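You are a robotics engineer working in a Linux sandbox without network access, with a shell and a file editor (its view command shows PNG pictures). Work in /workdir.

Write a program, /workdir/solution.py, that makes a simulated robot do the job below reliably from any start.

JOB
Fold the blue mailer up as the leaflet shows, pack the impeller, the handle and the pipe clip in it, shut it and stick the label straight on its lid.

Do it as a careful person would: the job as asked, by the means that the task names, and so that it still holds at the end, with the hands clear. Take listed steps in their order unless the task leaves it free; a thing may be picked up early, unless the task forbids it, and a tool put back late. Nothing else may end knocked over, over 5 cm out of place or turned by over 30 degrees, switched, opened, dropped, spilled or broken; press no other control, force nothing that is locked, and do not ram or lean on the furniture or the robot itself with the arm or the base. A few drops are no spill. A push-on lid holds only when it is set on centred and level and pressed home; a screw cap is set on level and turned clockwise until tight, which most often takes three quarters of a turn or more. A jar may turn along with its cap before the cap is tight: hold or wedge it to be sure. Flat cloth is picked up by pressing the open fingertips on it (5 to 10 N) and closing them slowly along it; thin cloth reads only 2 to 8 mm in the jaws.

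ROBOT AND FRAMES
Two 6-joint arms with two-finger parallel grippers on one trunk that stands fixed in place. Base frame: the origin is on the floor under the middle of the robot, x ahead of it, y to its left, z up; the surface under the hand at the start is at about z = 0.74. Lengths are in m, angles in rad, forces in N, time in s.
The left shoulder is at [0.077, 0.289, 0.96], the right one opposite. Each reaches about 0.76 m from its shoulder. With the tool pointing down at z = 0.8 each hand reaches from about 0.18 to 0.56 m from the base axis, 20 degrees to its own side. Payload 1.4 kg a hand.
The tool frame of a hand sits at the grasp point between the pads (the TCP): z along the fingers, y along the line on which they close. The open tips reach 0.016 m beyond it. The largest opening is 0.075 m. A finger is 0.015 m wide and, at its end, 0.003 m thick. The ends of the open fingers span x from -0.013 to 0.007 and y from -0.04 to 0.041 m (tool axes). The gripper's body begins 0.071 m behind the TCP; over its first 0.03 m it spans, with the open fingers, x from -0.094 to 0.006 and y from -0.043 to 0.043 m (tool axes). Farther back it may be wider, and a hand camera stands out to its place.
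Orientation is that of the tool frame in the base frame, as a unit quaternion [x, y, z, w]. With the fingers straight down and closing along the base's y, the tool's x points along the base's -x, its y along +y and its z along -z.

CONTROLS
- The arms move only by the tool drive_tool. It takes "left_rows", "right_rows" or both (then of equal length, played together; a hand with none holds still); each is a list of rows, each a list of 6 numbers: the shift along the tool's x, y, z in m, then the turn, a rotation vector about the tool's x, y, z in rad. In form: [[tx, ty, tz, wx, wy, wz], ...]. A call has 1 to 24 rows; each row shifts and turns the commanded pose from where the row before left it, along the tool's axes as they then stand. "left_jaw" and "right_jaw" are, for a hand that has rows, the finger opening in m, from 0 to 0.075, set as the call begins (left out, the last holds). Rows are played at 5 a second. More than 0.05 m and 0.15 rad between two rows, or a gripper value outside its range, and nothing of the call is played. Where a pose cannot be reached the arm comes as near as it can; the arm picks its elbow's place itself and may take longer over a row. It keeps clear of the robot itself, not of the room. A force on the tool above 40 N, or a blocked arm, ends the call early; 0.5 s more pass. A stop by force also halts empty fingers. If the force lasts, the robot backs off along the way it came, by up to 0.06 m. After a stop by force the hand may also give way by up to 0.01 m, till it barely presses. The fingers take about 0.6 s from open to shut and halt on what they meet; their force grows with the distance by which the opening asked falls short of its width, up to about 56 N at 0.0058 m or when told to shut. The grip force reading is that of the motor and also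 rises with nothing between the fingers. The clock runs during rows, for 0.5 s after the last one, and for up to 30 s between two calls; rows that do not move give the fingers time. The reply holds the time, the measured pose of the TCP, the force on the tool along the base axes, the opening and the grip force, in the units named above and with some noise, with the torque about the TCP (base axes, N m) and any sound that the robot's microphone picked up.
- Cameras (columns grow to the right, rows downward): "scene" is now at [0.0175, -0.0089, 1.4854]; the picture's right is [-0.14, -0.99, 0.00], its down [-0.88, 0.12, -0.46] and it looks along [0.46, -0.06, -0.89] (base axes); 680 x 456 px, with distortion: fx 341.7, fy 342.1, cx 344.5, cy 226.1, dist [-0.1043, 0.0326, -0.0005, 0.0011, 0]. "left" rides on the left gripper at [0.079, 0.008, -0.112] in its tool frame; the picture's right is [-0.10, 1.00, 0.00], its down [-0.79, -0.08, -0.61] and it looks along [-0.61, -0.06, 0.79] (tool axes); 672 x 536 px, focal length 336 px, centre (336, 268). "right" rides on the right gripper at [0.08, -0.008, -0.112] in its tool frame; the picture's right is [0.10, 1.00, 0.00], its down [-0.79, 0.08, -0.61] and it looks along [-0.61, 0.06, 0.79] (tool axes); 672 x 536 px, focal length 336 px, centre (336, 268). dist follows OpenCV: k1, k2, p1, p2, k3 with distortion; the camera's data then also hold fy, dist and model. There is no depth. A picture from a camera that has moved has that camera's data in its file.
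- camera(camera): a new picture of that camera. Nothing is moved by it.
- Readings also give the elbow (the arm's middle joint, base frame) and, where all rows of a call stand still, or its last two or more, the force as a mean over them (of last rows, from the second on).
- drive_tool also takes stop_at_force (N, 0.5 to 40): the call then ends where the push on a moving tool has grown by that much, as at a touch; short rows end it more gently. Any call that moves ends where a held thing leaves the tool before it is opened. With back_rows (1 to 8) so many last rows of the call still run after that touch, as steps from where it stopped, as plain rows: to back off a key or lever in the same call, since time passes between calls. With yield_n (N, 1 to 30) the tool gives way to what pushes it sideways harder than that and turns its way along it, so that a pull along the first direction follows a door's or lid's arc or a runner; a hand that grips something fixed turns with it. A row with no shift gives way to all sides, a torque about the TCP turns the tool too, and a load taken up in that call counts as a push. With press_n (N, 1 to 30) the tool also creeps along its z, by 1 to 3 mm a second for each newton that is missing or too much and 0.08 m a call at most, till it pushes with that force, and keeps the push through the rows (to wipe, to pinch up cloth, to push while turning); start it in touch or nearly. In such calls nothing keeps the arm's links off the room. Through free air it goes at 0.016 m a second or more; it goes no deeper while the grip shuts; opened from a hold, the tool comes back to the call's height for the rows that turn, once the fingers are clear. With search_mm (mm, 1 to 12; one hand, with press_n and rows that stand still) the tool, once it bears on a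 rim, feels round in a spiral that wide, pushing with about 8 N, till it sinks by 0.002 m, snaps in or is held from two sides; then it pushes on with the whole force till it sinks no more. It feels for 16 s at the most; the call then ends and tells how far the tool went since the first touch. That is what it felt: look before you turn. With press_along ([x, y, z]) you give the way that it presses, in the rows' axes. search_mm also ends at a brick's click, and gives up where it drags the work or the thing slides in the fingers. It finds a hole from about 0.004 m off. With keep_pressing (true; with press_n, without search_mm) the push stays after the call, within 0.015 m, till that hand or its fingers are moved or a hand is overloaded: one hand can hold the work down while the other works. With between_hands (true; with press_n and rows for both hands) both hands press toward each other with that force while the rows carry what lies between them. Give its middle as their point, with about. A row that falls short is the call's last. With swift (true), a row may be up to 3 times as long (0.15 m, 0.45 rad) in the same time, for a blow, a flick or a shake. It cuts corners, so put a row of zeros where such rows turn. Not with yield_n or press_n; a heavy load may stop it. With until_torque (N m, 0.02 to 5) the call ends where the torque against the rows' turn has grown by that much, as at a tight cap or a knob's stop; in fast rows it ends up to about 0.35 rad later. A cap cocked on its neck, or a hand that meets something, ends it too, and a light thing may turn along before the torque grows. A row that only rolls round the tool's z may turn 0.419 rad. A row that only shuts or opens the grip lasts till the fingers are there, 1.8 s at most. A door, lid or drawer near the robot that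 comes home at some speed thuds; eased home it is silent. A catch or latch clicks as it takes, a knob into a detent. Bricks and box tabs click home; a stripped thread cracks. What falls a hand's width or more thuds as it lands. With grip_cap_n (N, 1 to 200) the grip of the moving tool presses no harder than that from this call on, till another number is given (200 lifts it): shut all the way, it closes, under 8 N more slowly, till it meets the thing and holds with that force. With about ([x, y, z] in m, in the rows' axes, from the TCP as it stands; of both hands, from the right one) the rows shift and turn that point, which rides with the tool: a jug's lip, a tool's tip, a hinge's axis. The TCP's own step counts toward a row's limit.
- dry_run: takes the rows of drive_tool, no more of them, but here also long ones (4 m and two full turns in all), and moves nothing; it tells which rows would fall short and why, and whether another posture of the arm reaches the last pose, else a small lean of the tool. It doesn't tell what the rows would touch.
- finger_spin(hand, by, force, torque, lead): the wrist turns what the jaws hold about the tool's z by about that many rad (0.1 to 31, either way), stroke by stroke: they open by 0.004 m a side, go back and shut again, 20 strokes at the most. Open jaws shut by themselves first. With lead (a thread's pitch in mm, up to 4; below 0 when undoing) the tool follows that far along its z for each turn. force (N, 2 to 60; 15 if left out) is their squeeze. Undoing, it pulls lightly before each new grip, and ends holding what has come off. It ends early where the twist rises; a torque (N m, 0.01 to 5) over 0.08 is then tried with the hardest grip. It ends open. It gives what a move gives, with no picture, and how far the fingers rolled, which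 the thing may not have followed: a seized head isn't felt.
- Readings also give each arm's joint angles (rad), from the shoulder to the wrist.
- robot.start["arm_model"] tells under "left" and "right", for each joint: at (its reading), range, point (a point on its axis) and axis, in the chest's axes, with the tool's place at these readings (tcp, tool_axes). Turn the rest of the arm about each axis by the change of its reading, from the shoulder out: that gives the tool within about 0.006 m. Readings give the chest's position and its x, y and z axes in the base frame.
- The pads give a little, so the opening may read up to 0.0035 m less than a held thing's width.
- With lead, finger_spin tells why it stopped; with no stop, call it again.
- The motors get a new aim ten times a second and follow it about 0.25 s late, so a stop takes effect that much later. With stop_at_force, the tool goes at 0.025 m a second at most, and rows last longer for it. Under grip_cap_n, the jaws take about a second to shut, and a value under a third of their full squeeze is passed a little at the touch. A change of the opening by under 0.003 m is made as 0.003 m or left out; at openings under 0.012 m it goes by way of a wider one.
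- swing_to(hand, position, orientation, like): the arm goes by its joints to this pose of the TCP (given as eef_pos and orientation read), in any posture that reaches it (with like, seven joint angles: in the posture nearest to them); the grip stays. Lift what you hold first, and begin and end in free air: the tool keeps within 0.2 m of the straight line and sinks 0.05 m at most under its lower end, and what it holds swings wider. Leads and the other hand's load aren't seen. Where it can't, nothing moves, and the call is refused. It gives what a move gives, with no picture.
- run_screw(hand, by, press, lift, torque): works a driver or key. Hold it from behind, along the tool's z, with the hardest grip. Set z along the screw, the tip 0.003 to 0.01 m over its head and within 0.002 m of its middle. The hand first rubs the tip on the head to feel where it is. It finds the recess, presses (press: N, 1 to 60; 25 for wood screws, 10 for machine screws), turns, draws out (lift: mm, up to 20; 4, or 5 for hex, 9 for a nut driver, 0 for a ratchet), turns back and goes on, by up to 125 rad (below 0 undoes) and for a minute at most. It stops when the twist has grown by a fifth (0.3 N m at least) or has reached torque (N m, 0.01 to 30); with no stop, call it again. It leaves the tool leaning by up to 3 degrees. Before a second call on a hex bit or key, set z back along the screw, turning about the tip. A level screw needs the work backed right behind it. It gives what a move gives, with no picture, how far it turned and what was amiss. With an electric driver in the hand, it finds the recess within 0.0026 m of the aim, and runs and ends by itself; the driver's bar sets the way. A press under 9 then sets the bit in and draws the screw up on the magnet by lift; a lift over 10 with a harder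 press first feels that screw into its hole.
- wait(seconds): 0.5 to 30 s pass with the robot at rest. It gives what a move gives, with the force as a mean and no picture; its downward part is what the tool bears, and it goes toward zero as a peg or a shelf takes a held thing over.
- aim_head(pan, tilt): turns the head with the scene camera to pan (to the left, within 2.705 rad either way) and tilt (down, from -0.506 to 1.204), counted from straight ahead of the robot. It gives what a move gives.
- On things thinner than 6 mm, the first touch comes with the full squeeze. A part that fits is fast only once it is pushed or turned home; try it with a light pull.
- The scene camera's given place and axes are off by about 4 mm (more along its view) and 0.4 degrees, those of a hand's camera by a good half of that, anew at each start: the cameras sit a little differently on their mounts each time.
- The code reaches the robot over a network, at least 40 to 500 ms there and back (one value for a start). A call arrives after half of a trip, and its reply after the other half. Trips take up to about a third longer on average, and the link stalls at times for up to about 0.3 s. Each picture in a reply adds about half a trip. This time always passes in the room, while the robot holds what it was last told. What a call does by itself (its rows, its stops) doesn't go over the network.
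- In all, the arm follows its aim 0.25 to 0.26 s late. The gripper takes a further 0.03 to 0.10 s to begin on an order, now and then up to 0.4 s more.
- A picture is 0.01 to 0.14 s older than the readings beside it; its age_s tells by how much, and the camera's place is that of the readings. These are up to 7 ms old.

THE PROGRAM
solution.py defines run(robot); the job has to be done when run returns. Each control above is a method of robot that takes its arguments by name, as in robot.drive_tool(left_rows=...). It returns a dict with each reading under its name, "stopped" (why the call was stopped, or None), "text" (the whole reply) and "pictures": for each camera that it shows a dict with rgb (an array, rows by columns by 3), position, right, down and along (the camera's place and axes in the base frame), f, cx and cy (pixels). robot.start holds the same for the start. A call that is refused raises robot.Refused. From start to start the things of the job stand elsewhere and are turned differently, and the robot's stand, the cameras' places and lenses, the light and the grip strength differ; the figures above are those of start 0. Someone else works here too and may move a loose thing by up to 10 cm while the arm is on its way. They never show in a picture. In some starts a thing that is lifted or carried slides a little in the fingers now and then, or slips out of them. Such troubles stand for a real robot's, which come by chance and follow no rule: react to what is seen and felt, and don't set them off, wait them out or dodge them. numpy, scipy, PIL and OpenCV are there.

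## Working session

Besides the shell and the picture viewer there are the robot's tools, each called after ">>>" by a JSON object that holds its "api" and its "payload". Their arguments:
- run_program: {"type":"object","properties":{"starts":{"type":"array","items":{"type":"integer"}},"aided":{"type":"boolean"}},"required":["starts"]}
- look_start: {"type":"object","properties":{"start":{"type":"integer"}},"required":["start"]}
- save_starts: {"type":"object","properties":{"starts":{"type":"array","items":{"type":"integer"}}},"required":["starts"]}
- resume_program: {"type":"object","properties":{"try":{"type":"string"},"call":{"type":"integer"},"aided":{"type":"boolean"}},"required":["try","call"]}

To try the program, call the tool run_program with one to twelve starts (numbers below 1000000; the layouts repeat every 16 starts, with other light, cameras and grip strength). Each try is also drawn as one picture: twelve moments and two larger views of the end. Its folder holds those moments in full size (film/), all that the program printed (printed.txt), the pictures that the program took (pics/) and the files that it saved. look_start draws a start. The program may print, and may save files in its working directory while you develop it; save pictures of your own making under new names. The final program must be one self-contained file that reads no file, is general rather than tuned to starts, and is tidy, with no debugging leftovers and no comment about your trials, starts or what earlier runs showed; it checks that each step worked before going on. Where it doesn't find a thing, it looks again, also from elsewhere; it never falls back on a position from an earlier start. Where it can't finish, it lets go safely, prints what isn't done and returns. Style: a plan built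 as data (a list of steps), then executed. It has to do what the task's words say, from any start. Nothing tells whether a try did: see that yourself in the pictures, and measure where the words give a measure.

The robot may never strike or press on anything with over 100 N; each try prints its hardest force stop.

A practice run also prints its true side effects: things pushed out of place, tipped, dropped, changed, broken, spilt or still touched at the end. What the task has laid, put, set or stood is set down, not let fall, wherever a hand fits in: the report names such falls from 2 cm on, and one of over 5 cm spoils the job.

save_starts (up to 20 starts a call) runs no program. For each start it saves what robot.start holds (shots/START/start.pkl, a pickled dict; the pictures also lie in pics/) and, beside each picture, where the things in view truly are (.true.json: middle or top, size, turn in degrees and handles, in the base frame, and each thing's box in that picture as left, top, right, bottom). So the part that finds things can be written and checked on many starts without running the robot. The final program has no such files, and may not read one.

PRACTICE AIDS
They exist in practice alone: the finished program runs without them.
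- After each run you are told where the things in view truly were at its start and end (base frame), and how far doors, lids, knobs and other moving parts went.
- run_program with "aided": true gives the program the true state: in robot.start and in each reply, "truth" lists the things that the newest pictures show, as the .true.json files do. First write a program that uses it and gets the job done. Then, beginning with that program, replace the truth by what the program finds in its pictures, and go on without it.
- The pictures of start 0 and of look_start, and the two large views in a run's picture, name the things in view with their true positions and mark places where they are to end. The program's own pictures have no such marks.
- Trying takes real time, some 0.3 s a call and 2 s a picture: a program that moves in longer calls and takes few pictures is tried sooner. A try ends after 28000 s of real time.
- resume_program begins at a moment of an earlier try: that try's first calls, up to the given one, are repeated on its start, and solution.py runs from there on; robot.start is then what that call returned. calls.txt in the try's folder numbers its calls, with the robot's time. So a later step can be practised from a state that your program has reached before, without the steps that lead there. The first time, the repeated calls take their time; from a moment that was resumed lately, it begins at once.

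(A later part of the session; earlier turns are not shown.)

```bash
cd /workdir/src; ls -la . x; wc -l *.py; cat a_geom.py b_arm.py
```

```text
.:
total 92
drwxr-xr-x 3 agent agent  4096 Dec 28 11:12 .
drwxr-xr-x 9 agent agent  4096 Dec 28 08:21 ..
-rw-r--r-- 1 agent agent  2066 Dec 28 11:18 a_geom.py
-rw-r--r-- 1 agent agent  5820 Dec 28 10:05 b_arm.py
-rw-r--r-- 1 agent agent  4471 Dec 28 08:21 c_model.py
-rw-r--r-- 1 agent agent 12252 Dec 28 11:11 d_track.py
-rw-r--r-- 1 agent agent  4366 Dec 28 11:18 e_rig.py
-rw-r--r-- 1 agent agent 16202 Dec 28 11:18 f_fold.py
-rwxr-xr-x 1 agent agent   690 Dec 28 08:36 mk.py
-rw-r--r-- 1 agent agent  4106 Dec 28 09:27 mock.py
-rwxr-xr-x 1 agent agent  1255 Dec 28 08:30 sh.py
drwxr-xr-x 2 agent agent  4096 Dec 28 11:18 x
-rw-r--r-- 1 agent agent  4190 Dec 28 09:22 z_dev.py

x:
total 32
drwxr-xr-x 2 agent agent 4096 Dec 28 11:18 .
drwxr-xr-x 3 agent agent 4096 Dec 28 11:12 ..
-rw-r--r-- 1 agent agent 1724 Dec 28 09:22 com.py
-rw-r--r-- 1 agent agent 3800 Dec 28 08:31 x1.py
-rw-r--r-- 1 agent agent 2407 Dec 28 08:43 x2.py
-rw-r--r-- 1 agent agent 1915 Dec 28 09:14 x3.py
-rw-r--r-- 1 agent agent  504 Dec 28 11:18 x4.py
-rw-r--r-- 1 agent agent 1475 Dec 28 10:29 x5.py
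   78 a_geom.py
  126 b_arm.py
   93 c_model.py
  246 d_track.py
   94 e_rig.py
  347 f_fold.py
    9 mk.py
   60 mock.py
   19 sh.py
   66 z_dev.py
 1138 total
"""Fold the blue mailer, pack the three parts, shut it and stick the label on its lid."""
import cv2
import numpy as np
from scipy.ndimage import map_coordinates
from scipy.spatial.transform import Rotation

DEG = np.pi / 180
MM = 0.001
TABLE = 0.74
HANDS = ("left", "right")
SIGN = {"left": 1, "right": -1}
OTHER = {"left": "right", "right": "left"}


class Trouble(Exception):
    """A step did not go as it should."""


class Slipped(Trouble):
    """Something left the fingers during a move."""


# ---------------------------------------------------------------- poses

def turn(vector):
    return cv2.Rodrigues(np.array(vector, float))[0]


def turn_of(matrix):
    return Rotation.from_matrix(matrix[:3, :3]).as_rotvec()


def about(axis, degrees):
    return turn(np.eye(3)["xyz".index(axis)] * degrees * DEG)


def pose(place=(0, 0, 0), axes=np.eye(3)):
    out = np.eye(4)
    out[:3, :3], out[:3, 3] = axes, place
    return out


def inverse(m):
    return pose(-m[:3, :3].T @ m[:3, 3], m[:3, :3].T)


def carry(m, points):
    return points @ m[:3, :3].T + m[:3, 3]


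def pivot(point, vector):
    return pose(point, turn(vector)) @ pose(-point)


def aim(hand, heading=0, lean=0, side=0):
    """Tool axes, mirrored for the left hand. At zero the fingers point down and close along y.

    heading turns the hand inward, lean points the fingers along the heading, side points them
    across it (inward at heading 0). Degrees."""
    s = -SIGN[hand]
    return about("z", s * heading) @ about("x", s * side) @ about("y", -lean) @ np.diag([-1.0, 1, -1])


def between(a, b, step, swing):
    """Poses from a (left out) to b, at most step metres and swing radians apart."""
    shift, spin = b[:3, 3] - a[:3, 3], turn_of(a[:3, :3].T @ b[:3, :3])
    n = int(max(1, np.ceil(np.linalg.norm(shift) / step), np.ceil(np.linalg.norm(spin) / swing)))
    return [pose(a[:3, 3] + shift * k / n, a[:3, :3] @ turn(spin * k / n)) for k in range(1, n + 1)]


def sin(degrees):
    return np.sin(degrees * DEG)


def cos(degrees):
    return np.cos(degrees * DEG)


# ---------------------------------------------------------------- arms

JOINTS = [0, 1, 3, 4, 5, 6]
CHEST = np.array([0, 0, 0.96])
TIP = pose((0.002, 0, 0.016))
STIFFNESS = np.array([80, 80, 80, 10, 10, 10.0])
LAG_UP = np.array([5.7, 15, 12, 8, 9.5, 11.5]) * 1e-3
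LAG_DOWN = np.array([-5.7, -21, -14, -13, -10.5, -10.5]) * 1e-3
MOST_GIVE = 0.135
LEVER = np.array([0.35, 0.4, 0.4, 0.24, 0.18, 0.05])


class Arm:
    """Kinematics of one arm, and the commands that make up for its soft, rubbing joints."""

    def __init__(self, hand, start):
        model = start["arm_model"][hand]
        self.hand = hand
        self.home = np.array(model["at"])[JOINTS]
        self.limits = np.array(model["range"])[JOINTS]
        self.points = np.array(model["point"])[JOINTS] + CHEST
        self.axes = np.array(model["axis"])[JOINTS]
        self.axes /= np.linalg.norm(self.axes, axis=1)[:, None]
        u, _, v = np.linalg.svd(np.array(model["tool_axes"]).T)
        self.tool = pose(np.array(model["tcp"]) + CHEST, u @ v)
        self.offset = np.zeros(6)
        self.lag_up, self.lag_down = LAG_UP.copy(), LAG_DOWN.copy()
        self.read(start)
        self.resync()

    def resync(self):
        self.sent, self.wanted = self.q.copy(), self.q.copy()
        self.way, self.load = np.zeros(6), np.zeros(6)

    def chain(self, q):
        """The TCP's pose, and a point and the axis of each joint."""
        m, points, axes = np.eye(4), [], []
        for point, axis, angle in zip(self.points, self.axes, q - self.home):
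            points.append(carry(m, point))
            axes.append(m[:3, :3] @ axis)
            m = m @ pivot(point, axis * angle)
        return m @ self.tool, np.array(points), np.array(axes)

    def jacobian(self, q, at=np.eye(4)):
        m, points, axes = self.chain(q)
        m = m @ at
        return m, np.vstack([np.cross(axes, m[:3, 3] - points).T, axes.T])

    def read(self, reply):
        q = np.array(reply[self.hand + "_joint angles"])[JOINTS]
        m, jac = self.jacobian(q)
        miss = reply[self.hand + "_eef_pos"] - m[:3, 3]
        self.q = q + jac[:3].T @ np.linalg.solve(jac[:3] @ jac[:3].T + 0.03 * np.eye(3), miss)
        self.force = np.array(reply[self.hand + "_force"])
        self.jaw = reply[self.hand + "_gripper_width"]

    @property
    def tip(self):
        """Where the fingertips truly are."""
        return self.chain(self.q + self.offset)[0] @ TIP

    @property
    def goal(self):
        """Where the fingertips were last meant to be."""
        return self.chain(self.wanted + self.offset)[0] @ TIP

    def solve(self, target, q):
        """Joint readings near q that put the fingertips at target, or None."""
        weight = np.array([1, 1, 1, 0.2, 0.2, 0.2])
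        for _ in range(40):
            m, jac = self.jacobian(q + self.offset, TIP)
            miss = weight * np.r_[target[:3, 3] - m[:3, 3], turn_of(target[:3, :3] @ m[:3, :3].T)]
            if np.linalg.norm(miss) < 3e-5:
                return q
            jac = weight[:, None] * jac
            step = np.linalg.solve(jac.T @ jac + 1e-5 * np.eye(6), jac.T @ miss)
            q = np.clip(q + step * min(1, 0.4 / np.abs(step).max()), *(self.limits + [0.03, -0.03]).T)
        return None

    def commands(self, path, forces):
        """Joint commands that follow the path while the fingertips push with the given forces."""
        q, way, out = self.wanted, self.way, []
        for target, force in zip(path, forces):
            before, q = q, self.solve(target, q)
            if q is None:
                raise Trouble(f"the {self.hand} hand can't reach {np.round(target[:3, 3], 3)}")
            way = np.where(np.abs(q - before) > 4e-4, np.sign(q - before), way)
            lag = (self.lag_up * (1 + way) + self.lag_down * (1 - way)) / 2
            jac = self.jacobian(q, TIP)[1][:3]
            load = jac.T @ force / STIFFNESS
            load /= max(1, np.linalg.norm(jac @ load) / MOST_GIVE)
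            out.append(np.clip(q + lag + load, *(self.limits + [0.02, -0.02]).T))
        self.wanted, self.way, self.load = q, way, load
        return out

    def learn(self, before):
        """Note how far each joint trailed, and turn back those that ran too far."""
        lag, miss = self.sent - self.load - self.q, self.wanted - self.q
        slid = (miss * self.way > 0) | ((self.q - before) * self.way > 0.0015)
        up = np.clip(lag, LAG_UP - 0.012, LAG_UP + 0.015)
        down = np.clip(lag, LAG_DOWN - 0.015, LAG_DOWN + 0.012)
        self.lag_up = np.where(slid & (self.way > 0), up, self.lag_up)
        self.lag_down = np.where(slid & (self.way < 0), down, self.lag_down)
        self.way = np.where(np.abs(miss) * LEVER > 0.0004, np.sign(miss), self.way)

    def step(self, a, b):
        m = inverse(self.chain(a)[0]) @ self.chain(b)[0]
        return np.r_[m[:3, 3], turn_of(m)]

    def hulls(self):
        """Corner points of the convex parts of the hand and the arm."""
        m, points, _ = self.chain(self.q + self.offset)
        parts = [[(x, s * (self.jaw / 2 + y), z) for z, xs, ys in FINGER for x in xs for y in ys] for s in (1, -1)]
        half = max(0.046, self.jaw / 2 + 0.026)
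        parts.append([(x, y, z) for x in (-0.094, 0.01) for y in (-half, half) for z in (-0.1, -0.053)])
        parts = [carry(m, np.array(part)) for part in parts]
        ball = np.array([(x, y, z) for x in (-1, 1) for y in (-1, 1) for z in (-1, 1)]) * 0.033
        ends = [carry(m, np.array([-0.044, 0, -0.1])), *points[:0:-1]]
        parts += [np.vstack([a + ball, b + ball]) for a, b in zip(ends, ends[1:])]
        lens = carry(m, np.array([0.085, 0, -0.12]))
        return parts, np.vstack([lens + 0.7 * ball, ends[0] + 0.5 * ball])


FINGER = ((0.017, (-0.004, 0.008), (0, 0.004)), (-0.055, (-0.094, 0.009), (0, 0.025)))
```

```bash
cd /workdir/src; cat c_model.py d_track.py
```

```text
# ---------------------------------------------------------------- the mailer

CARD = 3 * MM


def die_line():
    """Each panel of the flat blank: parent, a point and the axis of its crease, outline.

    Millimetres; x runs from the front wall to the lid, y to the left. The outline begins with the
    crease to the parent."""
    panels = {
        "base": (None, None, None, [(-56.5, -88.4), (56.5, -88.4), (56.5, 88.4), (-56.5, 88.4)]),
        "front": ("base", (-56.5, 0), (0, 1), [(-56.5, -85), (-56.5, 85), (-124, 85), (-124, -85)]),
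        "back": ("base", (56.5, 0), (0, -1), [(56.5, 85), (56.5, -85), (124.5, -85), (124.5, 85)]),
        "lid": ("back", (124.5, 0), (0, -1), [(124.5, 77.5), (124.5, -77.5), (234.3, -77.5), (234.3, 77.5)]),
        "tuck": ("lid", (234.3, 0), (0, -1), [(234.3, 72.6), (234.3, -72.6), (276, -72.6), (290, -66.7),
                                              (295.8, -52.6), (295.8, 52.6), (290, 66.7), (276, 72.6)]),
    }
    ear = [(60, 85), (121, 85), (121, 111), (106, 137), (60, 137)]
    sided = {
        "outer": ("base", [(-58, 88.4), (58, 88.4), (58, 156.5), (-58, 156.5)]),
        "top": ("{} outer", [(-54, 156.5), (54, 156.5), (54, 163.2), (-54, 163.2)]),
        "inner": ("{} top", [(-53.7, 163.2), (53.7, 163.2), (51, 228.5), (-51, 228.5)]),
        "front ear": ("front", [(-x, y) for x, y in ear]),
        "back ear": ("back", ear),
        "wing": ("lid", [(126, 77.5), (226.6, 77.5), (207, 135.7), (172, 135.7), (153, 122), (137, 102)]),
    }
    for side, s in SIGN.items():
        for name, (parent, outline) in sided.items():
            panels[f"{side} {name}"] = (parent.format(side), (0, s * outline[0][1]), (s, 0),
                                        [(x, s * y) for x, y in outline])
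    return panels


class Panel:
    def __init__(self, name, parent, point, axis, outline):
        self.name, self.parent = name, parent
        if parent:
            self.point, self.axis = np.r_[point, 0] * MM, np.r_[axis, 0.0]
        self.corners = np.c_[outline, np.zeros(len(outline))] * MM
        sides = np.roll(self.corners, -1, 0) - self.corners
        self.normals = np.cross(sides, (0, 0, 1)) / np.linalg.norm(sides, axis=1)[:, None]
        self.normals *= np.sign((self.corners[0] - self.corners.mean(0)) @ self.normals[0])
        self.reach = (self.normals * self.corners).sum(1)
        rim = []
        for k, (corner, side) in enumerate(zip(self.corners, sides)):
            n = max(1, int(np.linalg.norm(side) / 0.004))
            rim += [(*(corner + side * (i + 0.5) / n), *self.normals[k]) for i in range(n)]
        self.rim = np.array(rim)


PANELS = {name: Panel(name, *data) for name, data in die_line().items()}
CREASES = list(PANELS)[1:]


def rim_points():
    """Points along all outlines: place, outward normal, panel, whether the card is cut there."""
    rim = np.vstack([p.rim for p in PANELS.values()])
    owner = np.concatenate([np.full(len(p.rim), k) for k, p in enumerate(PANELS.values())])
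    beyond = rim[:, :3] + rim[:, 3:] * 0.5 * MM
    cut = ~np.any([(beyond @ p.normals.T < p.reach).all(1) for p in PANELS.values()], 0)
    keep = ~((rim[:, 0] < -0.12) & (np.abs(rim[:, 1]) < 0.013))
    keep &= ~((np.abs(rim[:, 1]) > 0.228) & (np.abs(np.abs(rim[:, 0]) - 0.029) < 0.012))
    return rim[keep, :3], rim[keep, 3:], owner[keep], cut[keep]


def hangs_on(name, crease):
    return name is not None and (name == crease or hangs_on(PANELS[name].parent, crease))


RIM, RIM_OUT, RIM_PANEL, RIM_CUT = rim_points()
RIM_MOVED = np.array([[hangs_on(name, crease) for crease in CREASES] for name in PANELS])[RIM_PANEL]


def panel_poses(frame, angles):
    poses = {"base": frame @ pose((0, 0, CARD / 2))}
    for name, angle in zip(CREASES, angles):
        panel = PANELS[name]
        poses[name] = poses[panel.parent] @ pivot(panel.point, panel.axis * angle)
    return poses


def first_hit(poses, eye, points):
    """Where the rays from the eye through the points first meet the card (1 is at the point)."""
    nearest = np.full(len(points), np.inf)
    for name, m in poses.items():
        panel, origin, rays = PANELS[name], (eye - m[:3, 3]) @ m[:3, :3], (points - eye) @ m[:3, :3]
        t = (np.copysign(CARD / 2, origin[2]) - origin[2]) / (rays[:, 2] + 1e-12)
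        inside = ((origin + t[:, None] * rays) @ panel.normals.T < panel.reach).all(1) & (t > 0)
        nearest = np.where(inside, np.minimum(nearest, t), nearest)
    return nearest


# ---------------------------------------------------------------- seeing

class View:
    """A picture with its lens, its colours evened out, and the camera's pose."""

    def __init__(self, name, picture):
        self.name = name
        self.focus = np.array([picture["f"], picture.get("fy", picture["f"])])
        self.centre = np.array([picture["cx"], picture["cy"]])
        self.dist = np.array(picture.get("dist", np.zeros(5)))
        axes = np.c_[picture["right"], picture["down"], picture["along"]]
        self.told = pose(picture["position"], Rotation.from_matrix(axes).as_matrix())
        self.pose = self.told
        rgb = cv2.GaussianBlur(np.asarray(picture["rgb"]).astype(np.float32), (0, 0), 0.6)
        spread = (rgb.max(2) - rgb.min(2)) / (rgb.max(2) + 1)
        grey = rgb[(spread < 0.3) & (rgb.mean(2) > 70)]
        white = np.median(grey / grey.mean(1)[:, None], 0) if len(grey) > 2000 else np.ones(3)
        self.rgb = rgb / white.astype(np.float32)
        self.blue = self.rgb[..., 2] - self.rgb[..., 0]
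        self.tint = self.blue / (self.rgb[..., 2] + self.rgb[..., 0] + 20)
        self.hidden = np.zeros(self.blue.shape, np.uint8)

    @property
    def eye(self):
        return self.pose[:3, 3]

    def depth(self, points):
        return (points - self.eye) @ self.pose[:3, 2]

    def project(self, points):
        local = (points - self.eye) @ self.pose[:3, :3]
        x, y = (local[:, :2] / np.maximum(local[:, 2:], 0.005)).T
        k1, k2, p1, p2, k3 = self.dist
        r = np.minimum(x * x + y * y, 2.0)
        gain = 1 + k1 * r + k2 * r * r + k3 * r ** 3
        flat = np.c_[x * gain + 2 * p1 * x * y + p2 * (r + 2 * x * x),
                     y * gain + p1 * (r + 2 * y * y) + 2 * p2 * x * y]
        return flat * self.focus + self.centre

    def hide(self, hulls):
        """Mark what the robot's own parts cover."""
        self.hidden[:] = 0
        for corners in hulls:
            corners = corners[self.depth(corners) > 0.015]
            if len(corners) > 2:
                outline = cv2.convexHull(np.clip(self.project(corners), -9000, 9000).astype(np.int32))
                cv2.fillConvexPoly(self.hidden, outline, 1)
        self.hidden = cv2.dilate(self.hidden, np.ones((7, 7), np.uint8))

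    def sample(self, image, pixels, outside=0.0, order=1):
        return map_coordinates(image, [pixels[..., 1], pixels[..., 0]], order=order, cval=outside)

    def covered(self, pixels):
        return self.sample(self.hidden, pixels, 1, 0) > 0

    def blue_ends(self, pixels, normals, radius):
        """How far along each normal the blue ends, the nearest such place within radius, or nan."""
        steps = np.arange(-np.ceil(radius.max()) - 3, np.ceil(radius.max()) + 3.1, 0.5)
        line = pixels[:, None] + normals[:, None] * steps[None, :, None]
        blue, tint, covered = self.sample(self.blue, line), self.sample(self.tint, line), self.covered(line)
        n = len(steps)

        def at(values, k):
            return values[:, 6 + k:n - 6 + k]

        inside = (at(blue, -3) + at(blue, -5)) / 2
        good = (at(tint, -4) > 0.22) & (at(tint, -6) > 0.22) & ~at(covered, -4) & ~at(covered, 4)
        good &= np.minimum(at(tint, 2), at(tint, 4)) < 0.55 * at(tint, -5)
        good &= np.minimum(at(blue, 2), at(blue, 4)) < 0.5 * inside
        slope = [at(blue, k - 1) - at(blue, k + 1) for k in (-1, 0, 1)]
        good &= (slope[1] >= slope[0]) & (slope[1] > slope[2]) & (slope[1] > 0.17 * inside)
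        found = steps[6:-6] + 0.25 * (slope[0] - slope[2]) / np.minimum(slope[0] - 2 * slope[1] + slope[2], -1e-3)
        found = np.where(good & (np.abs(steps[6:-6]) <= radius[:, None]), found, np.inf)
        best = found[np.arange(len(found)), np.abs(found).argmin(1)]
        return np.where(np.isfinite(best), best, np.nan)


PLACE = np.arange(3)
ANGLE = {name: 3 + k for k, name in enumerate(CREASES)}
OFFSET = {hand: 3 + len(CREASES) + 6 * k + np.arange(6) for k, hand in enumerate(HANDS)}
MOUNT = {name: 15 + len(CREASES) + 6 * k + np.arange(6) for k, name in enumerate(HANDS + ("scene",))}
PLAY = np.array([6, 5, 7, 6, 4, 4]) * 1e-3


class Tracker:
    """A Kalman filter over the mailer's place and creases and the errors of arms and cameras.

    It fits the outlines of the panels to the edges of the blue in a picture."""

    def __init__(self, arms):
        self.arms = arms
        sigma = np.full(MOUNT["scene"][-1] + 1, 0.3 * DEG)
        for hand in HANDS:
            sigma[OFFSET[hand]] = 0.02, 0.025, 0.025, 0.025, 0.035, 0.04
            sigma[MOUNT[hand]] = [0.002] * 3 + [0.25 * DEG] * 3
        sigma[MOUNT["scene"]] = [0.003, 0.003, 0.005] + [0.35 * DEG] * 3
        self.x, self.cov = np.zeros(len(sigma)), np.diag(sigma ** 2)
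        self.seen_at = {hand: (arms[hand].q, arms[hand].load) for hand in HANDS}

    @property
    def frame(self):
        return pose((*self.x[:2], TABLE), turn((0, 0, self.x[2])))

    @property
    def poses(self):
        return panel_poses(self.frame, self.x[3:3 + len(CREASES)])

    def posed(self, name, *degrees):
        """The pose that a panel would have with its crease, and those of its forebears, at these angles."""
        angles, crease = self.x[3:3 + len(CREASES)].copy(), name
        for value in degrees:
            angles[CREASES.index(crease)], crease = value * DEG, PANELS[crease].parent
        return panel_poses(self.frame, angles)[name]

    def angle(self, name):
        return self.x[ANGLE[name]] / DEG

    def doubt(self, name):
        return np.sqrt(self.cov[ANGLE[name], ANGLE[name]]) / DEG

    def loosen(self, index, sigma):
        self.cov[index, index] += np.square(sigma)

    def expect(self, name, degrees, within):
        k = ANGLE[name]
        self.cov[k, :] = self.cov[:, k] = 0
        self.x[k], self.cov[k, k] = degrees * DEG, (within * DEG) ** 2

    def shaken(self, mm, degrees):
        self.loosen(PLACE, (mm * MM, mm * MM, degrees * DEG))

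    def place_camera(self, view):
        """Put the view where the camera truly is; returns the axes and points of the arm's joints."""
        mount = self.x[MOUNT[view.name]]
        view.pose = view.told @ pose(mount[:3], turn(mount[3:]))
        for hand, arm in self.arms.items():
            arm.offset = self.x[OFFSET[hand]]
        if view.name in HANDS:
            arm = self.arms[view.name]
            true, points, axes = arm.chain(arm.q + arm.offset)
            view.pose = true @ inverse(arm.chain(arm.q)[0]) @ view.pose
            return axes, points

    def prepare(self, view):
        if view.name in HANDS:
            arm, (q, load) = self.arms[view.name], self.seen_at[view.name]
            self.loosen(OFFSET[view.name], PLAY * min(1.3, 0.15 + np.linalg.norm(arm.q - q) / 0.5))
            self.loosen(OFFSET[view.name], np.minimum(0.012, 0.25 * np.abs(arm.load - load)))
            self.seen_at[view.name] = arm.q, arm.load
        self.place_camera(view)
        hulls = []
        for hand, arm in self.arms.items():
            parts, camera = arm.hulls()
            hulls += parts[:3] if hand == view.name else parts + [camera]
        view.hide(hulls)

    def outline(self, view, wanted=slice(None)):
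        """The rim points that should show as edges: index, place, pixel, normal, pixels per metre."""
        poses = self.poses
        index = np.arange(len(RIM))[wanted]
        m = np.array(list(poses.values()))[RIM_PANEL[index]]
        points = np.einsum("nij,nj->ni", m[:, :3, :3], RIM[index]) + m[:, :3, 3]
        out, face = np.einsum("nij,nj->ni", m[:, :3, :3], RIM_OUT[index]), m[:, :3, 2]
        sight = view.eye - points
        far = np.linalg.norm(sight, axis=1)
        sight /= far[:, None]
        facing = (face * sight).sum(1)
        points = points + face * np.sign(facing)[:, None] * CARD / 2
        across = np.cross(np.cross(out, face), sight)
        across *= (np.sign((across * out).sum(1)) / (np.linalg.norm(across, axis=1) + 1e-9))[:, None]
        pixels = view.project(points)
        along = view.project(points + np.cross(out, face) * MM) - pixels
        normals = along[:, ::-1] * (1, -1) / (np.linalg.norm(along, axis=1)[:, None] + 1e-9)
        scale = ((view.project(points + across * MM) - pixels) * normals).sum(1) / MM
        normals *= np.sign(scale)[:, None]
        scale = np.abs(scale)
        gap = across * (3 / (scale + 1e-9))[:, None]
        ok = (view.depth(points) > 0.03) & (np.abs(facing) > 0.12) & ~view.covered(pixels)
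        ok &= np.abs(first_hit(poses, view.eye, points - gap) - 1) * far < 0.001 + 5 / (scale * np.abs(facing) + 1e-9)
        behind = first_hit(poses, view.eye, points + gap)
        ok &= np.isinf(behind) | (RIM_CUT[index] & ((out * sight).sum(1) * CARD * scale > 1.2) & (behind > 1))
        return index[ok], points[ok], pixels[ok], normals[ok], (across * scale[:, None])[ok]

    def slopes(self, view, index, points, gain):
        """How each edge moves in the picture with each unknown."""
        moment = np.cross(points, gain)

        def turning(axes, pivots):
            return moment @ axes.T + gain @ np.cross(pivots, axes).T

        poses, jac = self.poses, np.zeros((len(index), len(self.x)))
        jac[:, :2] = gain[:, :2]
        jac[:, 2:3] = turning(np.array([[0, 0, 1.0]]), self.frame[:3, 3])
        axes = np.array([poses[n][:3, :3] @ PANELS[n].axis for n in CREASES])
        pivots = np.array([carry(poses[n], PANELS[n].point) for n in CREASES])
        jac[:, 3:3 + len(CREASES)] = turning(axes, pivots) * RIM_MOVED[index]
        if view.name in HANDS:
            jac[:, OFFSET[view.name]] = -turning(*self.place_camera(view))
        jac[:, MOUNT[view.name]] = -np.c_[gain @ view.pose[:3, :3], turning(view.pose[:3, :3].T, view.eye)]
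        return jac

    def fit(self, view, wanted=slice(None), rounds=9):
        """Update from one picture. Returns, for the rim points in view, their index and whether they match."""
        start, prior = self.x.copy(), np.linalg.inv(self.cov)
        information = prior
        for k in range(rounds):
            self.place_camera(view)
            index, points, pixels, normals, gain = self.outline(view, wanted)
            if len(index) < 8:
                return index, np.zeros(len(index), bool)
            jac, scale = self.slopes(view, index, points, gain), np.linalg.norm(gain, axis=1)
            noise = np.hypot(0.5, scale * np.where(RIM_CUT[index], 0.5, 1.2) * MM)
            spread = np.sqrt(((jac @ self.cov) * jac).sum(1)) * 0.6 ** k
            miss = view.blue_ends(pixels, normals, np.clip(3 * spread, 1.5 + 2 * noise, 45))
            ok = np.isfinite(miss)
            step, loose = np.zeros(len(start)), np.hypot(noise, 0.6 * spread)[ok]
            for _ in range(4):
                weight = 0.25 / noise[ok] ** 2 / (1 + ((miss[ok] - jac[ok] @ step) / loose) ** 2) ** 2
                weight *= (noise[ok] / loose) ** 1
                information = prior + jac[ok].T @ (weight[:, None] * jac[ok])
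                step = np.linalg.solve(information, jac[ok].T @ (weight * miss[ok]) + prior @ (start - self.x))
            self.x = self.x + step
        self.cov = np.linalg.inv(information)
        self.place_camera(view)
        return index, np.abs(np.nan_to_num(miss, nan=99)) < 0.7 + 1.5 * noise

    def find(self, view, name, low, high):
        """Search a crease's angle between two bounds; returns how many points of its outline show."""
        moved = RIM_MOVED[:, CREASES.index(name)]
        before, scores = self.angle(name), {}
        self.fit(view, ~moved, 6)
        for degrees in np.arange(low, high + 1, 1.5):
            self.x[ANGLE[name]] = degrees * DEG
            index, _, pixels, normals, gain = self.outline(view, moved)
            if len(index):
                radius = 1.5 + 2.5 * MM * np.linalg.norm(gain, axis=1)
                near = np.nan_to_num(1 - (view.blue_ends(pixels, normals, radius) / radius) ** 2)
                scores[degrees] = (near - 0.25).sum()
        if not scores or max(scores.values()) < 3:
            self.expect(name, before, (high - low) / 4)
            return 0
        self.expect(name, max(scores, key=scores.get), 3)
        index, match = self.fit(view)
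        return int(match[moved[index]].sum())
```

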